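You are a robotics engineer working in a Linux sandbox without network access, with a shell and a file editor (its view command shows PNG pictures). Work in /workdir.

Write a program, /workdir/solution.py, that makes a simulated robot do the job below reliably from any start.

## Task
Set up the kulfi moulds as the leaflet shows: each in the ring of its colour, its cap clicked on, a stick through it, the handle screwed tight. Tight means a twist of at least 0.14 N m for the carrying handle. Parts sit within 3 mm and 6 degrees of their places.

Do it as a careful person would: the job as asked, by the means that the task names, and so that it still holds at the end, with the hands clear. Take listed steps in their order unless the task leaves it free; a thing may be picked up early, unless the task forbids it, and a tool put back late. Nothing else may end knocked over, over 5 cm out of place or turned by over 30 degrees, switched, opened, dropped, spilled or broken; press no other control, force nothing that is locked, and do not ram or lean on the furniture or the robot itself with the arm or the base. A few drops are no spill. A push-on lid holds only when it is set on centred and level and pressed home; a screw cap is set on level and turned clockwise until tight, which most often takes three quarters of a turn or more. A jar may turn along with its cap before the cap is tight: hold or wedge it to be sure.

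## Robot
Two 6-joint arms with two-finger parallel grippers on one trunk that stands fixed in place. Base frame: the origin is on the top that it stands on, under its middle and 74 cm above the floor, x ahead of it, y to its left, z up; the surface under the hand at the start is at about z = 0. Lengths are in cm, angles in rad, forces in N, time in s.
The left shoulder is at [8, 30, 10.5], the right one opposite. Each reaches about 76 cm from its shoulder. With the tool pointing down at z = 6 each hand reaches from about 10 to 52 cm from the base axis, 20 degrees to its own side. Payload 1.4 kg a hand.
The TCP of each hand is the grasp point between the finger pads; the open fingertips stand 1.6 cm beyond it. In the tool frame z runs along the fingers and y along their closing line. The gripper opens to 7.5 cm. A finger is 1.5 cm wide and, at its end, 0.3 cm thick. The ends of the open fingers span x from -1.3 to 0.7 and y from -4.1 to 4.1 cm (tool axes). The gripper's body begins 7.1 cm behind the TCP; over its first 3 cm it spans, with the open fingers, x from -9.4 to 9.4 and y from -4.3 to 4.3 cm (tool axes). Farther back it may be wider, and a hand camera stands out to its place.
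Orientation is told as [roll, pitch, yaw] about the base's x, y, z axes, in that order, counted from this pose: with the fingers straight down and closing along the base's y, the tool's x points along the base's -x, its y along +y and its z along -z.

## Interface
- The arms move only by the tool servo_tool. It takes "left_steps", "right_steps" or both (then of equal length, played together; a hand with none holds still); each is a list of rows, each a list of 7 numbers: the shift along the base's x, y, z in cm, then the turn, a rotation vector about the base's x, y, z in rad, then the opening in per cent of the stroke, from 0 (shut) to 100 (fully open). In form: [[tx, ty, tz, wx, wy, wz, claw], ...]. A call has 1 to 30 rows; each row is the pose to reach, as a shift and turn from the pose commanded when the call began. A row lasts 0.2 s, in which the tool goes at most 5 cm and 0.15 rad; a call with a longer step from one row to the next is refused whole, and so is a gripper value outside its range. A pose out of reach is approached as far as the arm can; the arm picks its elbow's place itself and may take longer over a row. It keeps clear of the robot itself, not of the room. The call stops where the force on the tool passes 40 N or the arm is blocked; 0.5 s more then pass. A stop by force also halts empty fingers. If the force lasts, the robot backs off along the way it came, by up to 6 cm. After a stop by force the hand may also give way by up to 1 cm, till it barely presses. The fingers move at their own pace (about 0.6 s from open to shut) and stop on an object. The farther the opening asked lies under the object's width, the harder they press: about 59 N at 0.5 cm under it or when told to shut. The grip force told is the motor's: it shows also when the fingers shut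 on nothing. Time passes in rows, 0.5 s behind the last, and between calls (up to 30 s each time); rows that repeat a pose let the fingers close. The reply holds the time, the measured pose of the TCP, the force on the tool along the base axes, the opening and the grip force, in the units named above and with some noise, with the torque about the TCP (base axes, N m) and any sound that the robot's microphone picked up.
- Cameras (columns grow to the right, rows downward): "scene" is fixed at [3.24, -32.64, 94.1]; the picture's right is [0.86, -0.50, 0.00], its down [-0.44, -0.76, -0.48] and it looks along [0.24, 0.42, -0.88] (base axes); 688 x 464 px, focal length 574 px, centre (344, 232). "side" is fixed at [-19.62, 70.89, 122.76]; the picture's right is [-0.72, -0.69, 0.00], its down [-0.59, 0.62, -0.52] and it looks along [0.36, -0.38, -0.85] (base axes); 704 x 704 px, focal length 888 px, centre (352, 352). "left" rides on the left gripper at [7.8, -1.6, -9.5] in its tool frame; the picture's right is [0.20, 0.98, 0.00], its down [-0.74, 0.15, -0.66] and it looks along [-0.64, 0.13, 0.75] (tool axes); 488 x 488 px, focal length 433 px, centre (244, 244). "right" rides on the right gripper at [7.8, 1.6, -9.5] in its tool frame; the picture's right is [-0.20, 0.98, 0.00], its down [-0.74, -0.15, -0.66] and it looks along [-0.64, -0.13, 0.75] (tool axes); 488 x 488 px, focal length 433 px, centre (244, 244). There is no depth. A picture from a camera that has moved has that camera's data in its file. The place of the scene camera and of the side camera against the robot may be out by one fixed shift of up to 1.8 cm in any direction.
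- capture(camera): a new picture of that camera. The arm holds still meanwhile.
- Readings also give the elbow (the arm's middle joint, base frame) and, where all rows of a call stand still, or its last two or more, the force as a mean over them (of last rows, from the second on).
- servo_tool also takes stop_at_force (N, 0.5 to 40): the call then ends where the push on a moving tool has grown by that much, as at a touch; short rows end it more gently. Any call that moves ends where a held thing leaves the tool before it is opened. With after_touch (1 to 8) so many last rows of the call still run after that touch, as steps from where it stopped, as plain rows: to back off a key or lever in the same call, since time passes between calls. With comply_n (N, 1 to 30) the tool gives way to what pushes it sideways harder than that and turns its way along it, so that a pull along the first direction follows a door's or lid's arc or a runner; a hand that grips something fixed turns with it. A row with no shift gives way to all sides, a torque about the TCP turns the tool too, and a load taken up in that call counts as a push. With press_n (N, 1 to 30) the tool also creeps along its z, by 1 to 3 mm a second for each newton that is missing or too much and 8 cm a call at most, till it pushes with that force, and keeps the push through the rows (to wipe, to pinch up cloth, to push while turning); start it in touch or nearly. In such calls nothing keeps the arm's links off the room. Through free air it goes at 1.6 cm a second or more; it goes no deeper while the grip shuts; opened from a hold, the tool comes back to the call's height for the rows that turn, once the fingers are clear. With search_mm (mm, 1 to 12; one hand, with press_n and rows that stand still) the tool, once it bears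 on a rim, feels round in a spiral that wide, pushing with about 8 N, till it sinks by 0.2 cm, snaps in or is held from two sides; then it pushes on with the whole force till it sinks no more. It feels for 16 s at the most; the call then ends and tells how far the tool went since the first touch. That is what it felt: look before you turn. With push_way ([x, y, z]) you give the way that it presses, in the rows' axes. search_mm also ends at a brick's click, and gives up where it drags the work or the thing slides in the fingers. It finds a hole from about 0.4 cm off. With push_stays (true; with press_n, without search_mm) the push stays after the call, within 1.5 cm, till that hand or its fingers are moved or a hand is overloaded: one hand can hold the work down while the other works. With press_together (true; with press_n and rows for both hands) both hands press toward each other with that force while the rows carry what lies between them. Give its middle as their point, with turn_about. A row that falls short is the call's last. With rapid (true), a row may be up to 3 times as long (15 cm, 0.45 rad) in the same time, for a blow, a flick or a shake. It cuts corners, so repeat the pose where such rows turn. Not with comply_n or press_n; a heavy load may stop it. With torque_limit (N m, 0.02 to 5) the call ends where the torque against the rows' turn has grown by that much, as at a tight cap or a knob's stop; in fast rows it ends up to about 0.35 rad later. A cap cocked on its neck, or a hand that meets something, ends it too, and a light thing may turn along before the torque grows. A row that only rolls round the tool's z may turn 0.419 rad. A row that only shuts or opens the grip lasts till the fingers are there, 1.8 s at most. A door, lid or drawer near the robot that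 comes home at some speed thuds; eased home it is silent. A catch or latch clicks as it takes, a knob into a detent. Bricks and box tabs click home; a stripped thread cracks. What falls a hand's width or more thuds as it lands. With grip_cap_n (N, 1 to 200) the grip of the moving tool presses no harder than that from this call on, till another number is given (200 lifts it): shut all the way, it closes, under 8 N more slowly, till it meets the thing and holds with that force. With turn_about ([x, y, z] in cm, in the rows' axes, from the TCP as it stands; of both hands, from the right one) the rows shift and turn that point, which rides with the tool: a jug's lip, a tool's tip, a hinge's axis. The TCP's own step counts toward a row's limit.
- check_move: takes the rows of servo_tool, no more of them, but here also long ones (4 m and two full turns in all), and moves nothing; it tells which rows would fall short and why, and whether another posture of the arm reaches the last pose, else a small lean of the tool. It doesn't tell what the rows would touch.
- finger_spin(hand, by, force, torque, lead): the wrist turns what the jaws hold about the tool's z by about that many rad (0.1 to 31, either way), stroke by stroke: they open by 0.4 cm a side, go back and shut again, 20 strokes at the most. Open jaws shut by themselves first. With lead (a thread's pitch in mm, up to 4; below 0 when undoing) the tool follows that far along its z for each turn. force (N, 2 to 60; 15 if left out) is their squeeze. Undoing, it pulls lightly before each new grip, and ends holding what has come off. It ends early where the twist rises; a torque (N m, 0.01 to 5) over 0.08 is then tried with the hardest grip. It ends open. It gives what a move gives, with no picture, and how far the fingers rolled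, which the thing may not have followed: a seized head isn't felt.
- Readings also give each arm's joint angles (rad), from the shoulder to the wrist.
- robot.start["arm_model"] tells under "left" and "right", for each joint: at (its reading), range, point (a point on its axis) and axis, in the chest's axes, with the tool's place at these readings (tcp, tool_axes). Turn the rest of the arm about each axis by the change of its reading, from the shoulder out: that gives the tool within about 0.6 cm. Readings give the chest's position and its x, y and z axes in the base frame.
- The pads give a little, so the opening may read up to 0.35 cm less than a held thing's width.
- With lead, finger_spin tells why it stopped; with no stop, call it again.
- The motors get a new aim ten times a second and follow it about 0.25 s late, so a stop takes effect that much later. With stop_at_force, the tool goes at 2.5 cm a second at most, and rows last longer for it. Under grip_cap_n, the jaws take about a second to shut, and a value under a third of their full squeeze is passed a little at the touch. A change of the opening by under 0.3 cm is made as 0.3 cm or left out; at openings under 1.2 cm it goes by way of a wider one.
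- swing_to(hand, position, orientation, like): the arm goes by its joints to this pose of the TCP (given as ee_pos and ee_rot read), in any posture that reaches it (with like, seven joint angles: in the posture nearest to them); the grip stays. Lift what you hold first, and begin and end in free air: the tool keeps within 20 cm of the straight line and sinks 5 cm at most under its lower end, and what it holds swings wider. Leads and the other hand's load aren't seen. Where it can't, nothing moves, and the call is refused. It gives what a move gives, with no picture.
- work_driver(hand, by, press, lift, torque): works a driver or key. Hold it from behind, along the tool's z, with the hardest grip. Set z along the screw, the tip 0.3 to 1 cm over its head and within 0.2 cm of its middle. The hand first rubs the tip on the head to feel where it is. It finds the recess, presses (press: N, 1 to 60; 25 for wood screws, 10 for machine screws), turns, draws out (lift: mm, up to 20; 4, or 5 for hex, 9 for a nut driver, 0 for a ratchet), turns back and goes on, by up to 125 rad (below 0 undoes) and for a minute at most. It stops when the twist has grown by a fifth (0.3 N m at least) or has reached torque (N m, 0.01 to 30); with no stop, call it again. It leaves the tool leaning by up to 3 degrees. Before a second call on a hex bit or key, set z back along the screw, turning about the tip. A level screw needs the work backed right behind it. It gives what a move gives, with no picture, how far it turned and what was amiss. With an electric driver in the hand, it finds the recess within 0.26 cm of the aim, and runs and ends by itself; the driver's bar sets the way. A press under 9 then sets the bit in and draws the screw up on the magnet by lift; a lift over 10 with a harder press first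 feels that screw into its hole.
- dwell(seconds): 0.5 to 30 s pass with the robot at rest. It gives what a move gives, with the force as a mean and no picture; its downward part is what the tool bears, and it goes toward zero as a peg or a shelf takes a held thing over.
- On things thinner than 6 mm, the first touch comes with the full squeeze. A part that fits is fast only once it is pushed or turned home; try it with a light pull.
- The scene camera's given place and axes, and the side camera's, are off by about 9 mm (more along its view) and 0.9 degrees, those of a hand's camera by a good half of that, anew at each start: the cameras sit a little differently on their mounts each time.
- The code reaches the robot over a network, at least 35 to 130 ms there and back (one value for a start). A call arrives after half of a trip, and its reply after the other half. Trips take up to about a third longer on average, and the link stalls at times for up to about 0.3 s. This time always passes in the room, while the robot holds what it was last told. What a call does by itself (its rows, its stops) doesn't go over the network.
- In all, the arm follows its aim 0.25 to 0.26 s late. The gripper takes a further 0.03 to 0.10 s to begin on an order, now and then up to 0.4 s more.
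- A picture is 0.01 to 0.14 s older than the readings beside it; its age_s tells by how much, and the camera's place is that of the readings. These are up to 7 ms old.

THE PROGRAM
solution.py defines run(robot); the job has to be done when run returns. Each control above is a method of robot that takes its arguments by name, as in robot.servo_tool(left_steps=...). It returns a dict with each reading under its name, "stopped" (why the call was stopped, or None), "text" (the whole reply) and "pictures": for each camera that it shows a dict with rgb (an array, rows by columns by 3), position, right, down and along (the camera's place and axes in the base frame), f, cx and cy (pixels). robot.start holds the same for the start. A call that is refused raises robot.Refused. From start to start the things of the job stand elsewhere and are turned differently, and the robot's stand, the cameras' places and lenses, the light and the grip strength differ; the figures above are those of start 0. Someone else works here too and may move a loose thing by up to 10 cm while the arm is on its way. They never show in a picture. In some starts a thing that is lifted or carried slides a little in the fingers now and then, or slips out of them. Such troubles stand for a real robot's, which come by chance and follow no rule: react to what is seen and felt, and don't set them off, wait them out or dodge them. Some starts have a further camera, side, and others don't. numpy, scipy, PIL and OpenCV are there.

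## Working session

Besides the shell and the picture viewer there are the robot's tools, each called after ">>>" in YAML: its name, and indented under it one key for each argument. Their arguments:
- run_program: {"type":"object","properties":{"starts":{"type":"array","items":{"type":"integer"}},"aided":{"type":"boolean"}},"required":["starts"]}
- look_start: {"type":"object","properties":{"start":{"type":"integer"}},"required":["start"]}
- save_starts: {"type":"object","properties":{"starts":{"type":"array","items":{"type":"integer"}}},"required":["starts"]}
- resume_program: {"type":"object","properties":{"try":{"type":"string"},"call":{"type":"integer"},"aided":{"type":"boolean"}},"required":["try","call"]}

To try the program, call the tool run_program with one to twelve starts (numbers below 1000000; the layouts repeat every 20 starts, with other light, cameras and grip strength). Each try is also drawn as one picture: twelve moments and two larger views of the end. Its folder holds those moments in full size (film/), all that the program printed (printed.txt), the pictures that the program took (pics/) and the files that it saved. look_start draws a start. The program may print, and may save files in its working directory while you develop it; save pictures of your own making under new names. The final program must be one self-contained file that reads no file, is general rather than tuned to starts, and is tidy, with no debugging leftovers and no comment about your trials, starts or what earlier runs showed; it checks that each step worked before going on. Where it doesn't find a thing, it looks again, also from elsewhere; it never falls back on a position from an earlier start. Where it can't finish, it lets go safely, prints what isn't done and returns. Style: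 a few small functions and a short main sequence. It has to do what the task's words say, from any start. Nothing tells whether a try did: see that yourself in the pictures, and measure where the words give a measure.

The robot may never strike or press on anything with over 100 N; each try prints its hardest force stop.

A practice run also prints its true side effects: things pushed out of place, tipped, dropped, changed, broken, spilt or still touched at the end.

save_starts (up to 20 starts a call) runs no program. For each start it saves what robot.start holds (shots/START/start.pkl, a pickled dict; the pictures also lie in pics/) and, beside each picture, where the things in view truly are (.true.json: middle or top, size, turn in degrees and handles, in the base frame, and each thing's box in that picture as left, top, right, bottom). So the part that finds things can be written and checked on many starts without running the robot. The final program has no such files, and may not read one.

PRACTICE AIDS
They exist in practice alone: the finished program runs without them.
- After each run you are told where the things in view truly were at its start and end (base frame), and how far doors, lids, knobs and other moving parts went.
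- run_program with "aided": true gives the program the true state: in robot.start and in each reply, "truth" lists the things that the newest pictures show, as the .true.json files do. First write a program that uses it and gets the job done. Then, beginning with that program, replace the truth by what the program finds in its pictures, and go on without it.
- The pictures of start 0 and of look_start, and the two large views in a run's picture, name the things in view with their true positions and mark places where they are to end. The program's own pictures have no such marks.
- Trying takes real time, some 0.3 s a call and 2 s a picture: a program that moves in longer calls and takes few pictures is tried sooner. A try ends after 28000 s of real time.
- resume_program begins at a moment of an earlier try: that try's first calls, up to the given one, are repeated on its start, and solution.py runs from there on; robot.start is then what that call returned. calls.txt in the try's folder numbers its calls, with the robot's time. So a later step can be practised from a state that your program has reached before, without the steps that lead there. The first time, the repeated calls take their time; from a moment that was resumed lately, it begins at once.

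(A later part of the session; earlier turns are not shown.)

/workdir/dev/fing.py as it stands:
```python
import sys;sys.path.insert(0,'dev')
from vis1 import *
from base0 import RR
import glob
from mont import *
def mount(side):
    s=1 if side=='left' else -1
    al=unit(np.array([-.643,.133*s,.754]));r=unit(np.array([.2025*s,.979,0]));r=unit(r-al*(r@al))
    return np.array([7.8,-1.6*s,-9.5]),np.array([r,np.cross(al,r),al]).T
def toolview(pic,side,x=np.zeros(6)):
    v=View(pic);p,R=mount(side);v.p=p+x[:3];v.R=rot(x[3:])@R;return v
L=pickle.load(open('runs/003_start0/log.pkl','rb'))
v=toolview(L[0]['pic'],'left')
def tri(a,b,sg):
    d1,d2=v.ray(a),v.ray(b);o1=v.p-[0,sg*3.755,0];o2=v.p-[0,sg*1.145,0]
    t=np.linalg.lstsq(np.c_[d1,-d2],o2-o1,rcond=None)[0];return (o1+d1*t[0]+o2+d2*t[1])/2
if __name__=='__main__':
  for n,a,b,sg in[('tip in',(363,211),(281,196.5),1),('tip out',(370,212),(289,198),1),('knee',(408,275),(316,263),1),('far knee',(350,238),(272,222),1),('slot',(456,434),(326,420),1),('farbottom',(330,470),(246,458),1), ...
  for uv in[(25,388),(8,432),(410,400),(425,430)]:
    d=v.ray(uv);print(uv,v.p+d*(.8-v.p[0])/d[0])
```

```bash
cd /workdir && ls && ls src dev runs && wc -l src/* dev/*.py && cat src/10_geometry.py src/20_arm.py
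```

```text
dev
pics
runs
shots
solution.py
src
start0
v
dev:
base0.py
base1.py
cal1.py
cover.py
dyn.py
e1.py
e2.py
e3.py
e4.py
e5.py
e6.py
e7.py
e8.py
fake.py
fing.py
fing2.py
kin0.py
lag.py
lm.py
mont.py
stiff.py
t1.py
t2.py
t3.py
vis0.py
vis1.py
xp.py

runs:
002_start0
003_start0
004_start0
004_start2
004_start3
005_start0
005_start2
006_start0
007_start0
008_start0
009_start0
010_start0
011_start0
012_start0
013_start0
014_start0
014_start1
014_start12
014_start14
014_start3
014_start5
014_start7
014_start9

src:
10_geometry.py
20_arm.py
30_room.py
40_vision.py
  121 src/10_geometry.py
  112 src/20_arm.py
  118 src/30_room.py
   16 src/40_vision.py
   80 dev/base0.py
   41 dev/base1.py
   51 dev/cal1.py
   24 dev/cover.py
   36 dev/dyn.py
   32 dev/e1.py
   27 dev/e2.py
   21 dev/e3.py
   29 dev/e4.py
   19 dev/e5.py
   14 dev/e6.py
   11 dev/e7.py
   39 dev/e8.py
   21 dev/fake.py
   20 dev/fing.py
   58 dev/fing2.py
   26 dev/kin0.py
   11 dev/lag.py
    7 dev/lm.py
   14 dev/mont.py
   14 dev/stiff.py
   24 dev/t1.py
   19 dev/t2.py
   20 dev/t3.py
   36 dev/vis0.py
   63 dev/vis1.py
   35 dev/xp.py
 1159 total
"""Sets up the kulfi moulds: moulds into their rings, caps on, sticks in, handle screwed tight.

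Lengths are in cm and angles in rad. A pose is a 4 x 4 matrix in the base frame.
"""
import cv2
import numpy as np
from scipy.optimize import linear_sum_assignment
from scipy.spatial.transform import Rotation

UP = np.array([0.0, 0.0, 1.0])
DEG = np.pi / 180


# ---------------------------------------------------------------- geometry

def unit(v):
    return v / np.maximum(np.linalg.norm(v, axis=-1, keepdims=True), 1e-12)


def shift(p):
    p = np.asarray(p, float)
    pose = np.tile(np.eye(4), p.shape[:-1] + (1, 1))
    pose[..., :3, 3] = p
    return pose


def turn(axis, angle):
    """Rotation about the x (0), y (1) or z (2) axis."""
    angle = np.asarray(angle, float)
    i, j = (axis + 1) % 3, (axis + 2) % 3
    pose = np.tile(np.eye(4), angle.shape + (1, 1))
    pose[..., i, i] = pose[..., j, j] = np.cos(angle)
    pose[..., j, i], pose[..., i, j] = np.sin(angle), -np.sin(angle)
    return pose


def twist(x):
    """The pose that a shift and a rotation vector make."""
    pose = np.eye(4)
    pose[:3, :3], pose[:3, 3] = cv2.Rodrigues(np.array(x[3:6], float))[0], x[:3]
    return pose


def rotvec(pose):
    return Rotation.from_matrix(pose[..., :3, :3]).as_rotvec()


def pos(pose):
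    return pose[..., :3, 3]


def apply(pose, points):
    return points @ np.swapaxes(pose[..., :3, :3], -1, -2) + pos(pose)[..., None, :]


def inv(pose):
    return np.linalg.inv(pose)


def standing(p, axis=UP):
    """The pose at p whose z points along axis."""
    normal = np.cross(UP, axis)
    return twist([*p, *(unit(normal + [1e-9, 0, 0]) * np.arctan2(np.linalg.norm(normal), axis[2]))])


def hand_pose(heading, tilt):
    """Tool axes with the camera behind the fingers, which point down and by tilt along the heading."""
    return turn(2, heading) @ turn(1, np.pi - np.asarray(tilt))


def between(a, b, shares):
    """Poses on the straight line from a to b."""
    w = rotvec(b @ inv(a))
    poses = np.array([twist([0, 0, 0, *(w * s)]) @ a for s in shares])
    poses[:, :3, 3] = pos(a) + np.outer(shares, pos(b) - pos(a))
    return poses


# ---------------------------------------------------------------- kinematics

SHOULDER = {"left": np.array([6.0, 30.0, 10.5]), "right": np.array([6.0, -30.0, 10.5])}
LOWER = np.array([-2.58, -1.53, 0.035, -1.535, -1.535, -2.059])
UPPER = np.array([2.58, 2.059, 3.054, 1.535, 1.535, 2.059])
UPPER_ARM, FOREARM, WRIST, HAND = 26.4, np.array([24.5, 0, 6.0]), 7.4, np.array([4.4, 0, 16.63])


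def links(side, q):
    """Frames of the shoulder, elbow, wrist pitch joint, wrist centre and tool."""
    shoulder = shift(SHOULDER[side]) @ turn(2, q[..., 0]) @ shift([2, 0, 0]) @ turn(1, q[..., 1])
    elbow = shoulder @ shift(UPPER_ARM * UP) @ turn(1, q[..., 2] - np.pi / 2)
    pitch = elbow @ shift(FOREARM) @ turn(1, q[..., 3])
    wrist = pitch @ shift([WRIST, 0, 0])
    tool = wrist @ turn(2, q[..., 4]) @ turn(1, np.pi / 2) @ turn(2, q[..., 5]) @ shift(HAND)
    return shoulder, elbow, pitch, wrist, tool


def forward(side, q):
    return links(side, q)[-1]


def inverse(side, pose):
    """Joint angles for tool poses; they lie outside the limits where a pose is out of reach."""
    x, z = pose[..., :3, 0], pose[..., :3, 2]
    w = pos(pose) - pose[..., :3, :3] @ HAND - SHOULDER[side]
    azimuth = np.arctan2(w[..., 1], w[..., 0])
    out = turn(2, azimuth)[..., :3, 0]
    pitch = np.arctan2(-z[..., 2], (z * out).sum(-1))
    yaw = np.arcsin(np.clip((z * np.cross(UP, out)).sum(-1), -1, 1))
    r = np.hypot(w[..., 0], w[..., 1]) - 2 - WRIST * np.cos(pitch)
    h = w[..., 2] + WRIST * np.sin(pitch)
    d = np.hypot(r, h)
    lean = np.arctan2(r, h) - np.arccos(np.clip((UPPER_ARM**2 + d**2 - FOREARM @ FOREARM) / (2 * UPPER_ARM * d), -1, 1))
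    fore = np.arctan2(UPPER_ARM * np.cos(lean) - h, r - UPPER_ARM * np.sin(lean)) + np.arctan2(FOREARM[2], FOREARM[0])
    elbow = np.where(d < UPPER_ARM + np.linalg.norm(FOREARM) - 0.5, fore - lean + np.pi / 2, -1.0)
    back = -np.sin(pitch)[..., None] * out - np.cos(pitch)[..., None] * UP
    roll = np.arctan2((np.cross(back, x) * z).sum(-1), (back * x).sum(-1))
    return np.stack([azimuth, lean, elbow, pitch - fore, yaw, roll], -1)


def joint_room(q):
    return np.minimum(q - LOWER, UPPER - q).min(-1)


# ---------------------------------------------------------------- arms

FRICTION = np.array([3, 10, 12, 12, 9, 8]) * 1e-3      # how far each joint stops short of its command
STIFFNESS = np.array([80, 80, 80, 10, 10, 10]) * 100   # N cm / rad
WRIST_LEAD = np.array([0, 0, 0, 0.55, 0.55, 0.55])     # rows by which the slower joints are led
FULL_OPENING = 7.5


def eased(n):
    shares = np.arange(1, n + 1) / n
    return shares - np.sin(2 * np.pi * shares) / 9


class Failed(Exception):
    """A step did not work."""


class Arm:
    """One arm. Its poses are true ones: the readings, corrected by the calibrated joint offsets."""

    def __init__(self, robot, side):
        self.robot, self.side = robot, side
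        self.offset = np.zeros(6)
        self.opening = FULL_OPENING
        self.note(robot.start)
        self.aim = self.read

    def note(self, reply):
        side = self.side
        pose = shift(reply[side + "_ee_pos"])
        pose[:3, :3] = Rotation.from_euler("xyz", reply[side + "_ee_rot"]).as_matrix()
        self.read = inverse(side, pose @ turn(1, np.pi))
        self.width = reply[side + "_grip_width"]
        self.force = np.array(reply[side + "_force"])
        self.reply = reply

    @property
    def q(self):
        return self.read + self.offset

    @property
    def pose(self):
        return forward(self.side, self.q)

    def jacobian(self, point):
        """Shift of a point that rides with the tool, and turn of the tool, for each joint."""
        pose, moved = self.pose, forward(self.side, self.q + 1e-5 * np.eye(6))
        return np.c_[pos(moved @ shift(point)) - pos(pose @ shift(point)), rotvec(moved @ inv(pose))].T / 1e-5

    def send(self, commands, **options):
        """Plays commanded joint angles as rows, in as many calls as it takes. False if it was stopped."""
        poses = [forward(self.side, self.aim)]
        for pose in forward(self.side, np.array(commands)):
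            n = int(max(np.linalg.norm(pos(pose) - pos(poses[-1])) / 4.9, np.linalg.norm(rotvec(pose @ inv(poses[-1]))) / 0.147)) + 1
            poses.extend(between(poses[-1], pose, np.arange(1, n + 1) / n))
        for first in range(0, len(poses) - 1, 30):
            start, part = poses[first], np.array(poses[first + 1:first + 31])
            claw = np.full(len(part), 100 * self.opening / FULL_OPENING)
            rows = np.c_[pos(part) - pos(start), rotvec(part @ inv(start)), claw].tolist()
            self.note(self.robot.servo_tool(**{self.side + "_steps": rows}, **options))
            if self.reply["stopped"] or "reach" in self.reply["text"]:
                self.aim = self.read
                return False
        self.aim = commands[-1]
        return True

    def follow(self, path, rest=1, **options):
        """Moves through true joint angles, one a row, making up for friction and for the slow wrist."""
        path = np.clip(path - self.offset, LOWER, UPPER)
        path = np.vstack([self.read, path, path[-1]])
        held, slack, commands = self.read, np.clip(self.aim - self.read, -2.5 * FRICTION, 2.5 * FRICTION), []
        for before, now, after in zip(path, path[1:], path[2:]):
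            way, moves = np.sign(now - held), abs(now - held) > 1e-3
            slack = np.where(moves, way * np.maximum(way * slack, FRICTION), slack)
            held = np.where(moves, now, held)
            commands.append(held + slack + WRIST_LEAD * (after - before) / 2 * (len(path) > 3))
        commands += [held + slack] * rest
        return self.send(np.clip(commands, LOWER - 0.02, UPPER + 0.02), **options)

    def line(self, goal, step=3.0, rest=1, **options):
        """Moves the tool straight to goal, easing in and out."""
        start = self.pose
        n = int(max(np.linalg.norm(pos(goal) - pos(start)) / step, np.linalg.norm(rotvec(goal @ inv(start))) / 0.09)) + 1
        path = inverse(self.side, between(start, goal, eased(n)))
        if joint_room(path - self.offset).min() < -0.03:
            raise Failed("a straight move leaves the arm's reach")
        return self.follow(path, rest, **options)

    def settle(self, goal, point=(0, 0, 0), within=0.08, height=0.25):
        """Brings a point that rides with the tool to where goal has it; the wrist makes the last millimetres."""
        for _ in range(5):
            miss = pos(goal @ shift(point)) - pos(self.pose @ shift(point))
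            twisted = rotvec(goal @ inv(self.pose))
            if np.hypot(*miss[:2]) > 0.6 or abs(miss[2]) > height or np.linalg.norm(twisted) > 2.5 * DEG:
                self.line(goal, 0.6, rest=0)
            elif np.hypot(*miss[:2]) > within:
                weights = np.array([1, 1, 0.1, 2, 2, 2])
                change = np.linalg.lstsq(weights[:, None] * self.jacobian(point)[:, 3:], weights * np.r_[miss, twisted], rcond=None)[0]
                self.follow(np.array([self.q + np.r_[0, 0, 0, change]]))
            else:
                return

    def press(self, force, point=(0, 0, 0), rows=4):
        """Bears down through a point that rides with the tool, by leading the soft joints."""
        bend = self.jacobian(point)[2] * -force / STIFFNESS
        return self.send(self.aim + np.outer(np.arange(1, rows + 1) / rows, bend))

    def grip(self, opening, force=None):
        self.opening = opening
        self.send([self.aim], **({"grip_cap_n": force} if force else {}))
```

```bash
cd /workdir && cat src/30_room.py src/40_vision.py dev/xp.py dev/e8.py dev/fake.py
```

```text
# ---------------------------------------------------------------- keeping clear

# Balls (x, y, z, radius) that cover the robot. A finger's y counts outward from its pad.
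FINGER_BALLS = np.array([
    [0.35, 0.15, 1.3, 0.35], [-0.5, 0.15, 1.45, 0.4], [0.2, 0.3, 0.1, 0.45], [-1.2, 0.3, 0.3, 0.5],
    [0.1, 0.45, -1.4, 0.6], [-2.3, 0.45, -1.2, 0.6], [-0.2, 1.0, -3.1, 1.0], [-1.9, 1.0, -3.1, 1.0], [-3.5, 1.0, -3.3, 1.0],
    [-0.8, 2.0, -5.7, 1.8], [-3.3, 2.0, -5.7, 1.8], [-5.8, 2.0, -6.2, 1.7], [-8.2, 2.0, -6.4, 1.6]])
BODY_BALLS = np.array([
    [-1.3, 2.3, -8.6, 2.2], [-1.3, -2.3, -8.6, 2.2], [-7.5, 2.3, -8.6, 2.2], [-7.5, -2.3, -8.6, 2.2],
    [-4.4, 0, -11, 3.3], [-4.4, 0, -15.5, 3.3], [1.5, 0.8, -11.8, 1.3], [4.5, 1.2, -11, 1.4], [7.8, 1.6, -9.8, 2.3]])
LINK_BALLS = [(0, np.array([[0, 0, 0, 5.0], [0, 0, 7, 4.0], [0, 0, 14, 4.0], [0, 0, 20, 4.5]])),
              (1, np.array([[0, 0, 0, 5.5], [6, 0, 5, 4.5], [12, 0, 6, 3.5], [18, 0, 6, 3.5]])),
              (2, np.array([[0, 0, 0, 4.5]])),
              (3, np.array([[0, 0, 3, 3.5], [0, 0, 6.5, 3.3]]))]
NO_BALLS = np.zeros((0, 4))


def carried(pose, balls):
    points = apply(pose, balls[:, :3])
    return np.concatenate([points, np.broadcast_to(balls[:, 3:], points.shape[:-1] + (1,))], -1).astype(np.float32)


def hand_balls(side, opening):
    finger = FINGER_BALLS + [0, opening / 2, 0, 0]
    return np.vstack([finger, finger * [1, -1, 1, 1], BODY_BALLS * [1, -1 if side == "left" else 1, 1, 1]])


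def link_balls(frames):
    return np.concatenate([carried(frames[i], balls) for i, balls in LINK_BALLS], -2)


def posts_of(balls):
    """Upright cylinders (x, y, radius, bottom, top) round balls."""
    x, y, z, r = balls.T
    return np.c_[x, y, r, z - r, z + r]


def gap_to_posts(balls, posts):
    posts = np.asarray(posts, np.float32).reshape(-1, 5)
    gap = np.full(balls.shape[:-1], 99, np.float32)
    x, y, z, r = np.ascontiguousarray(np.moveaxis(balls, -1, 0))
    for px, py, radius, bottom, top in posts:
        side, over = np.hypot(x - px, y - py) - radius, np.maximum(z - top, bottom - z)
        gap = np.minimum(gap, np.where((side > 0) & (over > 0), np.hypot(side, over), np.maximum(side, over)))
    return gap - r


class Room:
    """What one arm has to keep clear of: upright cylinders, a floor height, the leaflet, the robot itself."""

    FIXED = [(0, 0, 6.5, 0, 14), (-5, 0, 6, 8, 30), (-12, 0, 8, 25, 80), (6, 30, 5.5, 0, 12), (6, -30, 5.5, 0, 12)]

    def __init__(self, arm, other, posts, leaflet, floor=0.0):
        frames = links(other.side, other.q)
        robot = np.vstack([link_balls(frames), carried(frames[-1], hand_balls(other.side, other.opening)[[1, 9, 12, 14, 22, 25, 30, 31, 34]])])
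        self.side, self.leaflet, self.floor = arm.side, leaflet, floor
        self.posts = np.vstack([np.reshape(posts, (-1, 5)), posts_of(robot + [0, 0, 0, 1.5])])

    def gap(self, q, opening, load=NO_BALLS):
        """The least distance between anything and the arm at joint angles q, with its load (balls in the tool frame)."""
        frames = links(self.side, q)
        hand, arm = carried(frames[-1], np.vstack([hand_balls(self.side, opening), load])), link_balls(frames)
        balls = np.concatenate([hand, arm[..., 1:, :]], -2)
        gap = np.minimum(gap_to_posts(balls, self.posts), self.leaflet.gap(balls)).min(-1)
        lowest = (hand[..., 2] - hand[..., 3]).min(-1) - self.floor
        apart = np.linalg.norm(hand[..., None, :3] - arm[..., None, :7, :3], axis=-1) - hand[..., None, 3] - arm[..., None, :7, 3]
        return np.minimum.reduce([gap, lowest, apart.min((-1, -2)) - 1, gap_to_posts(hand, self.FIXED).min(-1)])


class Leaflet:
    """A board that leans back from its bottom edge."""

    LEAN = 28 * DEG

    def __init__(self, x, y=0.0, yaw=0.0, half_width=200.0):
        self.frame, self.half_width = inv(shift([x, y, 0]) @ turn(2, yaw)).astype(np.float32), half_width

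    def gap(self, balls):
        x, y, z = np.moveaxis(apply(self.frame, balls[..., :3]), -1, 0)
        return np.maximum(z * np.sin(self.LEAN) - x * np.cos(self.LEAN), abs(y) - self.half_width) - balls[..., 3]


def joint_line(side, a, b, pace=1.0):
    """Joint angles from a to b, one a row."""
    poses = forward(side, a + np.outer(np.linspace(0, 1, 9), b - a))
    rows = np.maximum(np.linalg.norm(np.diff(pos(poses), axis=0), axis=1) / 2.9, np.linalg.norm(rotvec(poses[1:] @ inv(poses[:-1])), axis=1) / 0.085)
    return a + np.outer(eased(int(max(rows.sum(), abs(b - a).max() / 0.12) / pace) + 1), b - a)


def route(room, start, goal, opening, load, stops, margin=2.5):
    """The shortest clear way through joint space: straight, or by one or two of the stops."""
    def length(a, b):
        return np.linalg.norm((a - b) * [1.6, 1.2, 1.2, 1, 0.8, 0.7], axis=-1)

    ends = np.array([start, goal])
    end_gaps, end_places = room.gap(ends, opening, load), pos(forward(room.side, ends))

    def clear(a, b):
        q = a[..., None, :] + np.linspace(0, 1, 22)[1:-1, None] * (b - a)[..., None, :]
        away = np.linalg.norm(pos(forward(room.side, q))[..., None, :] - end_places, axis=-1)
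        return (room.gap(q, opening, load) > np.minimum(margin, (0.8 * end_gaps - 0.1 + 0.2 * away).min(-1))).all(-1)

    if clear(start, goal):
        return [goal]
    raised = [inverse(room.side, shift([*(back * unit(SHOULDER[room.side] - pos(end))[:2]), up]) @ end @ turn(1, -tilt * DEG))
              for end in forward(room.side, ends) for up in (3, 7, 12, 17) for tilt in (-20, 0, 15, 30) for back in (0, 6)]
    stops = np.vstack([raised, stops[np.argsort(length(stops, start) + length(stops, goal))[:70]]])
    stops = stops[joint_room(stops) > 0.04]
    stops = stops[room.gap(stops, opening, load) > margin * 0.6]
    first, last = stops[clear(start, stops)], stops[clear(stops, goal)]
    total = length(start, first)[:, None] + length(first[:, None], last) + length(last, goal) + 0.3 * (first[:, None] != last).any(-1)
    i, j = np.unravel_index(np.argsort(total, axis=None)[:160], total.shape)
    for a, b in zip(np.array_split(first[i], 8), np.array_split(last[j], 8)):
        for k in np.flatnonzero(clear(a, b)):
            return [a[k], goal] if (a[k] == b[k]).all() else [a[k], b[k], goal]
    raise Failed("no clear way for the arm")


# ---------------------------------------------------------------- pictures

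def camera_pose(picture):
    pose = shift(picture["position"])
    pose[:3, :3] = Rotation.from_matrix(np.array([picture["right"], picture["down"], picture["along"]]).T).as_matrix()
    return pose


def sample(image, uv):
    """The image at pixel places; 0 outside it."""
    flat = uv.reshape(-1, 2).astype(np.float32)
    rows = np.pad(flat, ((0, -len(flat) % 256 + 256 * (len(flat) == 0)), (0, 0))).reshape(-1, 256, 2)
    values = cv2.remap(image, rows, None, cv2.INTER_LINEAR).reshape((-1,) + image.shape[2:])
    return values[:len(flat)].reshape(uv.shape[:-1] + image.shape[2:])


# ---------------------------------------------------------------- experiment helpers
import pickle,time
np.set_printoptions(precision=2,suppress=True,linewidth=160)
LOG=[];CALLS=[]
class Proxy:
    def __init__(s,r): s._r=r;s.start=r.start;s.Refused=r.Refused;CALLS.append(('start',{},{k:v for k,v in r.start.items() if k!='pictures'}));s.last=r.start;s.tag=''
    def __getattr__(s,n):
        def f(**k):
            o=getattr(s._r,n)(**k);CALLS.append((n,k,{a:b for a,b in o.items() if a!='pictures'}))
            if n=='capture': LOG.append(dict(cam=k['camera'],tag=s.tag,pic=o['pictures'][k['camera']],read={a:b for a,b in s.last.items() if a not in('pictures','truth')},truth=o.get('truth'),call=len(CALLS)-1))
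            else:
                s.last=o
                extra=[l for l in o['text'].split('\n') if l and not l.startswith(('left_','right_','chest','time_s','left joints','right joints'))]
                if extra or o['stopped']: print('   ##',len(CALLS)-1,o['stopped'],extra)
            return o
        return f
def save(): pickle.dump(LOG,open('log.pkl','wb'));pickle.dump(CALLS,open('calls.pkl','wb'))
def snap(robot,cam,tag=''):
    robot.tag=tag;o=robot.capture(camera=cam);return {t['name']:t for t in o.get('truth') or []},o
def say(A,tag): print(len(CALLS)-1,f"t={A.reply['time_s']:.0f}",tag,pos(A.pose),'F',A.force,'w',A.width,A.reply[A.side+'_finger_force'])
def find(robot,name,cams=('left','scene','side'),near=None):
    for c in cams:
        _,o=snap(robot,c,name)
        L=[t for t in o.get('truth') or [] if name in t['name']]
        if near is not None: L=[t for t in L if np.linalg.norm(np.array(t['centre'][:2])-near[:2])<4]
        if L:
            t=L[0];print('      T',len(LOG)-1,t['name'],t['centre'],'tilt',t['tilt'],t['foot_top_z']);return t
    print('      not listed',name)
def P(p,h,t): return shift(p)@hand_pose(h*DEG,t*DEG)
def run(robot):
    robot=Proxy(robot)
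    try: work(robot)
    finally: save()
def travel(A,B,q,room,stops):
    a=A.q;path=[]
    for b in route(room,A.q,q,A.opening,NO_BALLS,stops): path.append(joint_line(A.side,a,b));a=b
    A.follow(np.vstack(path),rest=1)
def work(robot):
    arms=[Arm(robot,'left'),Arm(robot,'right')]
    tr={t['name']:t for t in robot.start['truth']};s=np.array(tr['kulfi stand']['centre'])
    mounts=[inv(A.pose)@camera_pose(robot.start['pictures'][A.side]) for A in arms]
    for A in arms:
        f=shift(pos(A.pose))@turn(2,A.q[0]);A.line(f@shift([-1,0,11])@turn(1,-27*DEG)@inv(f)@A.pose,2.5)
    rng=np.random.default_rng(0);Q0=rng.uniform([-1.6,-1,.6,-.3,-1.3,-1.9],[1.6,1.2,2.6,1.45,1.3,1.9],(12000,6))
    park=lambda A:np.array([1.3*np.sign(SHOULDER[A.side][1]),-.6,1.5,1.1,0,0])
    X=np.stack(np.meshgrid(np.arange(5,54,3.),np.arange(s[1]-42,s[1]+49,3.),[2.]),-1).reshape(-1,3)
    ring=s*[1,1,0]+5*UP+pos(turn(2,np.arange(6)*60*DEG)@shift([8,0,0]))
    for A,B in(arms,arms[::-1]):
        room=Room(A,B,[],Leaflet(38),15);travel(A,B,park(A),room,Q0[:500])
    snap(robot,'scene');
    if 'side' in robot.start['pictures']: snap(robot,'side')
    def quality(C,X):
        c=apply(inv(C),X);u=244+433*c[...,:2]/np.maximum(c[...,2:],1);d=np.linalg.norm(c,axis=-1)
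        free=(u>25).all(-1)&(u[...,0]<463)&((u[...,1]<185)|((u[...,0]>140)&(u[...,0]<340)&(u[...,1]<440)))
        return free*np.clip(((pos(C)[:,None,2]-2)/d-.4)/.35,0,1)*np.clip((72-d)/27,0,1)
    need=np.full(len(X),2.)
    for k,(A,B) in enumerate((arms,arms[::-1])):
        room=Room(A,B,[],Leaflet(38),15);q=Q0[room.gap(Q0,7.5)>4.5];C=forward(A.side,q)@mounts[k]
        Q=quality(C,X)*(abs(X[:,1]-SHOULDER[A.side][1])<42);S=quality(C,ring).mean(1);picks=[];fresh=np.ones(len(q))
        for n in range(6):
            far=np.min([np.linalg.norm((q-q[i])*[1,1,1,1.5,1.5,1],axis=1) for i in picks]+[np.full(len(q),2.5)],0)
            i=(S**1.5*far).argmax();picks.append(i);need=np.maximum(need-.7*Q[i],0)
        for n in range(8):
            for i in picks: fresh*=np.minimum(np.linalg.norm(pos(C)-pos(C[i]),axis=1)/12,1)
            gain=(np.minimum(Q,need)*(1+need)).sum(1)*fresh;i=gain.argmax();fresh[:]=1
            if gain[i]<25: break
            picks.append(i);need=np.maximum(need-Q[i],0)
        while picks:
            i=min(picks,key=lambda i:abs(q[i]-A.q).sum());picks.remove(i)
            travel(A,B,q[i],room,q);snap(robot,A.side,'stand' if S[i]>.5 else 'survey')
        travel(A,B,park(A),room,q)
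    snap(robot,'scene');print(len(LOG),(need>1.3).mean().round(2))
# kinematic stand-in for the robot: follows rows exactly, returns the start's pictures
import pickle,json,numpy as np,copy
from scipy.spatial.transform import Rotation as Rot
class Fake:
    class Refused(Exception): pass
    def __init__(s,n):
        s.start=pickle.load(open(f'/workdir/shots/{n}/start.pkl','rb'));s.o=dict(s.start);s.t=0;s.rows=0
        T={}
        for c in('scene','side','left','right'):
            j=json.load(open(f'/workdir/shots/{n}/pics/000_{c}.true.json'));j=j if isinstance(j,list) else j.get('things',j.get('truth'))
            for t in j: T[t['name']+str(t['centre'])]=t
        s.start['truth']=list(T.values())
    def servo_tool(s,**k):
        for side in('left','right'):
            r=k.get(side+'_steps')
            if r:
                r=np.array(r);assert len(r)<=30;d=np.diff(np.vstack([np.zeros(7),r]),axis=0);assert np.linalg.norm(d[:,:3],axis=1).max()<=5
                W=Rot.from_rotvec(np.vstack([np.zeros(3),r[:,3:6]]));assert (W[1:]*W[:-1].inv()).magnitude().max()<=.15
                s.o[side+'_ee_pos']=np.array(s.o[side+'_ee_pos'])+r[-1,:3];s.o[side+'_ee_rot']=(W[-1]*Rot.from_euler('xyz',s.o[side+'_ee_rot'])).as_euler('xyz');s.t+=.55+.2*len(r)
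        s.o.update(stopped=None,text='',time_s=s.t);return dict(s.o)
    def capture(s,camera): return {'pictures':{camera:s.start['pictures'][camera]}}
```

```bash
cd /workdir && cat dev/vis1.py dev/fing2.py dev/cal1.py dev/lm.py dev/mont.py; ls v | head -50
```

```text
import numpy as np,cv2,pickle,copy
from scipy.spatial.transform import Rotation as Rot
np.set_printoptions(precision=3,suppress=True,linewidth=160)
UP=np.array([0,0,1.])
def rot(v): return cv2.Rodrigues(np.asarray(v,float))[0]
def unit(v): return v/np.linalg.norm(v,axis=-1,keepdims=True)
class View:
    def __init__(s,pic):
        s.p=np.array(pic['position'],float);s.R=Rot.from_matrix(np.array([pic['right'],pic['down'],pic['along']]).T).as_matrix()
        s.f=pic['f'];s.c=np.array([pic['cx'],pic['cy']])-0.5;s.rgb=pic['rgb']
        s.im=cv2.GaussianBlur(np.sqrt(pic['rgb'].astype(np.float32)+4)*16,(0,0),.9)
        s.free=np.ones(s.rgb.shape[:2],np.float32)
    def px(s,P):
        q=(np.asarray(P)-s.p)@s.R;return s.c+s.f*q[...,:2]/np.maximum(q[...,2:],.5)
    def ray(s,uv): return unit(s.R@np.r_[(np.array(uv)-s.c)/s.f,1])
    def onz(s,uv,z):
        d=s.ray(uv);return s.p+d*(z-s.p[2])/d[2]
def sample(im,uv):
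    sh=uv.shape[:-1];m=uv.reshape(-1,sh[-1],2).astype(np.float32)
    return cv2.remap(im,m,None,cv2.INTER_LINEAR).reshape(sh+im.shape[2:])
def find_edges(v,P,T,reach):
    uv=v.px(P);t=unit(v.px(P+.01*T)-uv+1e-12);n=t[:,::-1]*[1,-1]
    s=np.arange(-reach-1.5,reach+1.6,.5)
    line=uv[:,None]+n[:,None]*s[:,None]
    pr=sum(sample(v.im,line+k*t[:,None]) for k in(-1.5,0,1.5))/3
    g=np.linalg.norm(pr[:,4:]-pr[:,:-4],axis=2);s=s[2:-2]
    peak=(g[:,1:-1]>=g[:,:-2])&(g[:,1:-1]>g[:,2:])
    k=(peak*np.sqrt(g[:,1:-1])*np.exp(-.7*(s[1:-1]/reach)**2)).argmax(1)+1;i=np.arange(len(k))
    a,b,c=g[i,k-1],g[i,k],g[i,k+1]
    off=s[k]+.25*(a-c)/np.minimum(a-2*b+c,-1e-3)
    seen=sample(v.free,line[:,[0,line.shape[1]//2,-1]]).min(1)>.9
    w=b**2/(b**2+36)*peak[i,k-1]*seen
    return uv+n*np.clip(off,-reach,reach)[:,None],n,w,seen
class Solid:
    def __init__(s,profile,circles,walls,gap=.35):
        s.r,s.h=np.array(profile,float).T;s.circles=circles;s.walls=walls;s.gap=gap
    def hides(s,P,eye):
        t=np.linspace(0,1,24)**1.5*(s.h[-1]+2*s.r.max())+.12
        Q=P[:,None]+unit(eye-P)[:,None]*t[:,None]
        return ((np.hypot(Q[...,0],Q[...,1])<np.interp(Q[...,2],s.h,s.r)-.03)&(Q[...,2]>.02)&(Q[...,2]<s.h[-1]-.02)).any(1)
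    def outline(s,eye):
        P,T=[],[]
        for r,h in s.circles:
            a=np.linspace(0,2*np.pi,14+int(r*12),endpoint=False)
            P.append(np.c_[r*np.cos(a),r*np.sin(a),h+0*a]);T.append(np.c_[-np.sin(a),np.cos(a),0*a])
        for i in s.walls:
            k=(s.r[i+1]-s.r[i])/(s.h[i+1]-s.h[i]);c=(s.r[i]+k*(eye[2]-s.h[i]))/np.hypot(*eye[:2])
            if abs(c)<1:
                n=max(3,int((s.h[i+1]-s.h[i])/s.gap));h=np.linspace(s.h[i],s.h[i+1],n+2)[1:-1];r=s.r[i]+k*(h-s.h[i])
                for a in np.arctan2(eye[1],eye[0])+np.array([-1,1])*np.arccos(c):
                    P.append(np.c_[r*np.cos(a),r*np.sin(a),h]);T.append(np.tile([k*np.cos(a),k*np.sin(a),1],(n,1)))
        P,T=np.concatenate(P),np.concatenate(T);s.keep=~s.hides(P,eye)
        return P,T
def gn(res,x,w,prior,steps=3,scale=1.):
    for _ in range(steps):
        r=res(x);J=np.array([(res(x+1e-4*e)-r)/1e-4 for e in np.eye(len(x))]).T
        W=w/(1+(r/scale)**2)/.5**2;H=J.T@(J*W[:,None])+np.diag(1/prior[1]**2)
        x=x-np.linalg.solve(H,J.T@(W*r)+(x-prior[0])/prior[1]**2)
    return x,r,H
def draw(v,P,col=(255,0,0),im=None,k=2):
    im=cv2.resize(v.rgb,None,fx=k,fy=k,interpolation=cv2.INTER_CUBIC) if im is None else im
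    for u in (v.px(P)+.5)*k-.5: cv2.circle(im,tuple(np.round(u).astype(int).tolist()),1,col,-1)
    return im
import sys;sys.path.insert(0,'dev')
from fing import *
from scipy.optimize import least_squares
def model(g,w,eye):
    xn,zt,yt,yk,zk,yb,xf,zf,xr,y0=g
    segs=[((xn,y0,zt),(xn,yt,zt),2),((xn,yt,zt),(xn,yk,zk),8),((xn,yk,zk),(xn,yb,-5),12),((xn,y0,zt),(xf,y0,zf),4),((xf,y0,zf),(xr,y0,-4),16)]
    P,T=[],[]
    for sg in(1,-1):
        for j,(a,b,n) in enumerate(segs):
            if j>2 and sg*eye[1]>w/2-.8: continue
            a=(np.array(a)+[0,w/2,0])*[1,sg,1];b=(np.array(b)+[0,w/2,0])*[1,sg,1]
            t=np.linspace(0,1,n+2)[1:-1,None];P.append(a+(b-a)*t);T.append(np.tile(unit(b-a),(n,1)))
    return np.concatenate(P),np.concatenate(T)
g=np.array([.7,1.45,.25,.8,-1.2,3.1,-.3,1.3,-5.1,0])
G=[]
for s in range(20):
    if s==10: continue
    st=pickle.load(open(f'shots/{s}/start.pkl','rb'))
    for side in('left','right'):
        pics=[(st['pictures'][side],7.51)]
        if s==0: pics+=[(L[i]['pic'],L[i]['read'][side+'_grip_width']) for i in((1,2,5,13) if side=='left' else (21,22,23,34))]
        G.append(dict(s=s,side=side,pics=pics,x=np.zeros(6)))
for a in G:
    a['v']=[toolview(p,a['side']) for p,w in a['pics']]
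    v=a['v'][0];p0=v.p.copy();P,T=model(g,7.51,p0)
    lum=cv2.GaussianBlur(np.log(v.rgb.max(2)+12.).astype(np.float32),(0,0),1.5)
    best=(-9,)
    for dx in np.arange(-1.5,1.6,.15):
      for dy in np.arange(-1.5,1.6,.15):
        for dz in np.arange(-1.2,1.3,.3):
          v.p=p0+[dx,dy,dz];uv=v.px(P);t=unit(v.px(P+.01*T)-uv);n=t[:,::-1]*[1,-1];n[len(n)//2:]*=-1;n[(np.arange(len(n))%42)>=22]*=-1
          ok=(uv>5).all(1)&(uv<482).all(1)
          sc=(np.tanh((sample(lum,uv+4*n)-sample(lum,uv-4*n))*2)*ok).sum()/len(ok)
          if abs(sc)>best[0]: best=(abs(sc),dx,dy,dz,sc)
    a['x'][:3]=best[1:4];a['sc']=best[4]
def setv(v,side,x): p,R=mount(side);v.p=p+x[:3];v.R=rot(x[3:])@R
sig=np.array([.5,.5,.5,.009,.009,.009])
for reach in(6,4,3,2,2):
    for a in G:
        a['E']=[]
        for v,(p,w) in zip(a['v'],a['pics']):
            setv(v,a['side'],a['x']);a['E'].append(find_edges(v,*model(g,w,mount(a['side'])[0]),reach))
    def res1(a,x,g):
        out=[]
        for v,(p,w),(e,n,wt,seen) in zip(a['v'],a['pics'],a['E']):
            setv(v,a['side'],x);out.append(((v.px(model(g,w,mount(a['side'])[0])[0])-e)*n).sum(1)*np.sqrt(wt)/.5)
        return np.concatenate(out+[x/sig])
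    for it in range(3):
        N=10+6*len(G);H=np.zeros((N,N));b=np.zeros(N)
        for k,a in enumerate(G):
            z=np.r_[g,a['x']];f=lambda z:res1(a,z[10:],z[:10]);r=f(z);J=np.array([(f(z+1e-4*e)-r)/1e-4 for e in np.eye(16)]).T
            W=1/(1+(r/2)**2);W[-6:]=1;ix=np.r_[0:10,10+6*k:16+6*k];H[np.ix_(ix,ix)]+=J.T@(J*W[:,None]);b[ix]+=J.T@(W*r)
        d=-np.linalg.solve(H+np.eye(N)*.5,b);g=g+d[:10]
        for k,a in enumerate(G): a['x']=a['x']+d[10+6*k:16+6*k]
    print(g)
print('sd',np.sqrt(np.diag(np.linalg.inv(H)))[:16])
for a in G[:14]: print(a['s'],a['side'],round(a['sc'],2),a['x'][:3],np.degrees(a['x'][3:]),np.median(abs(res1(a,a['x'],g))).round(2))
X=np.array([a['x'] for a in G]);print('std',X.std(0),'sc',np.sort([abs(a['sc']) for a in G])[:5],np.sort([np.median(abs(res1(a,a['x'],g))) for a in G])[-5:])
import sys;sys.path.insert(0,'dev')
from vis0 import *
from base0 import RR
L=pickle.load(open('runs/003_start0/log.pkl','rb'))
c=Cam(L[19]['pic'])
hsv=cv2.cvtColor(c.rgb,cv2.COLOR_RGB2HSV)
def blobs(c):
    hsv=cv2.cvtColor(cv2.GaussianBlur(c.rgb,(0,0),1),cv2.COLOR_RGB2HSV).astype(int);H,S,V=hsv[...,0],hsv[...,1],hsv[...,2]
    M={'pink':((H>160)&(S>60)),'blue':((H>100)&(H<120)&(S>110)),'orange':((H>5)&(H<15)&(S>180)),'yellow':((H>19)&(H<32)&(S>130)),'green':((H>50)&(H<75)&(S>110))}
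    return {k:(m&(V>50)).astype(np.float32) for k,m in M.items()}
names=['pink','blue','orange','white','yellow','green']
def rings(g,n=40):
    Rc,ro,z=g
    return [circ([33+Rc*np.cos(a),21+Rc*np.sin(a),z],ro,n) for a in np.radians(30+60*np.arange(6))]
from scipy.optimize import minimize
g=np.array([7.0,2.75,4.8])
ids=[*range(5,19),*range(26,32),36,19,20]
X={}
for i in ids:
    c=Cam(L[i]['pic']);B=blobs(c)
    Bs={k:cv2.GaussianBlur(m,(0,0),4 if i not in(19,20) else 1.5) for k,m in B.items()}
    def sc(x):
        cc=c.moved(x);return -sum(map_coordinates(Bs[k],cc.px(r).T[::-1],order=1).mean() for k,r in zip(names,rings(g-[0,.3,0])) if k in Bs)
    best=min(((sc(np.r_[0,0,0,c.R@[a,b,0]]),a,b) for a in np.arange(-.15,.15,.012) for b in np.arange(-.15,.15,.012)))
    S=np.array([1,1,1,.05,.05,.05])
    x=minimize(lambda x:sc(x*S)+.01*x[:3]@x[:3],np.r_[0,0,0,c.R@[best[1],best[2],0]]/S,method='Powell').x*S
    X[i]=x
C={i:Cam(L[i]['pic']) for i in ids}
for rng in(7,5,3,2.5,2):
    obs={i:[edges(C[i].moved(X[i]),r,rng if i not in(19,20) else min(rng,2.5)) for r in rings(g)] for i in ids}
    def res1(i,x,g):
        cc=C[i].moved(x);return np.concatenate([(((cc.px(r)-e)*n).sum(1))[ok] for r,(e,n,ok) in zip(rings(g),obs[i])]+[x[:3]*.1])
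    def res(v): return np.concatenate([res1(i,v[1+6*k:7+6*k],[g[0],v[0],g[2]]) for k,i in enumerate(ids)])
    r=least_squares(res,np.r_[g[1],np.concatenate([X[i] for i in ids])],loss='cauchy',f_scale=.5,max_nfev=8,x_scale='jac')
    g[1]=r.x[0];X={i:r.x[1+6*k:7+6*k] for k,i in enumerate(ids)};print(g)
out=[]
for i in ids:
    c=C[i];cc=c.moved(X[i]);rr=res1(i,X[i],g);side=L[i]['cam']
    s=f"{i:2d} {side:5s} {L[i]['tag']:7s} n={len(rr)} med={np.median(abs(rr)):.2f} dpos {X[i][:3]} drot {np.degrees(X[i][3:]).round(1)}"
    if side in('left','right'):
        rd=L[i]['read'];p=np.array(rd[side+'_ee_pos']);R=RR(rd[side+'_ee_rot'])
        p2=cc.p+Rot.from_rotvec(X[i][3:]).as_matrix()@(p-c.p)
        s+=f" dTCP {(p2-p).round(2)} rot_tool {np.degrees(R.T@X[i][3:]).round(1)}"
    print(s)
    im=c.rgb.copy()
    for r in rings(g):
        for u in cc.px(r): cv2.circle(im,tuple(np.round(u).astype(int)),1,(255,0,0),-1)
    out.append(im)
pickle.dump((g,X),open('/tmp/cal.pkl','wb'))
from mont import *
mont([Image.fromarray(o) for o in out[:21:2]],'v/m.png',4,.7)
import pickle,sys
from mont import *
L=pickle.load(open(f'runs/{sys.argv[1]}/log.pkl','rb'))
ims=[]
for i in eval(sys.argv[2]):
    im=Image.fromarray(L[i]['pic']['rgb']);ImageDraw.Draw(im).text((3,3),f"{i} {L[i]['tag']}",fill=(255,255,0));ims.append(im)
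mont(ims,'v/m.png',int(sys.argv[3]) if len(sys.argv)>3 else 4,float(sys.argv[4]) if len(sys.argv)>4 else .75)
import sys
from PIL import Image, ImageDraw
def mont(files,out,cols=3,scale=1.0):
    ims=[Image.open(f).convert('RGB') if isinstance(f,str) else f for f in files]
    ims=[i.resize((int(i.width*scale),int(i.height*scale)),Image.LANCZOS) for i in ims]
    w=max(i.width for i in ims);h=max(i.height for i in ims)
    rows=(len(ims)+cols-1)//cols
    M=Image.new('RGB',(w*cols,h*rows))
    for k,i in enumerate(ims):
        M.paste(i,((k%cols)*w,(k//cols)*h))
        if isinstance(files[k],str): ImageDraw.Draw(M).text(((k%cols)*w+3,(k//cols)*h+3),files[k].split('/')[-1],fill=(255,255,0))
    M.save(out)
if __name__=='__main__':
    mont(sys.argv[4:],sys.argv[1],int(sys.argv[2]),float(sys.argv[3]))
a.png
m.png
s0_scene.png
s0_side.png
scenes0.png
scenes1.png
scenes2.png
scenes3.png
```

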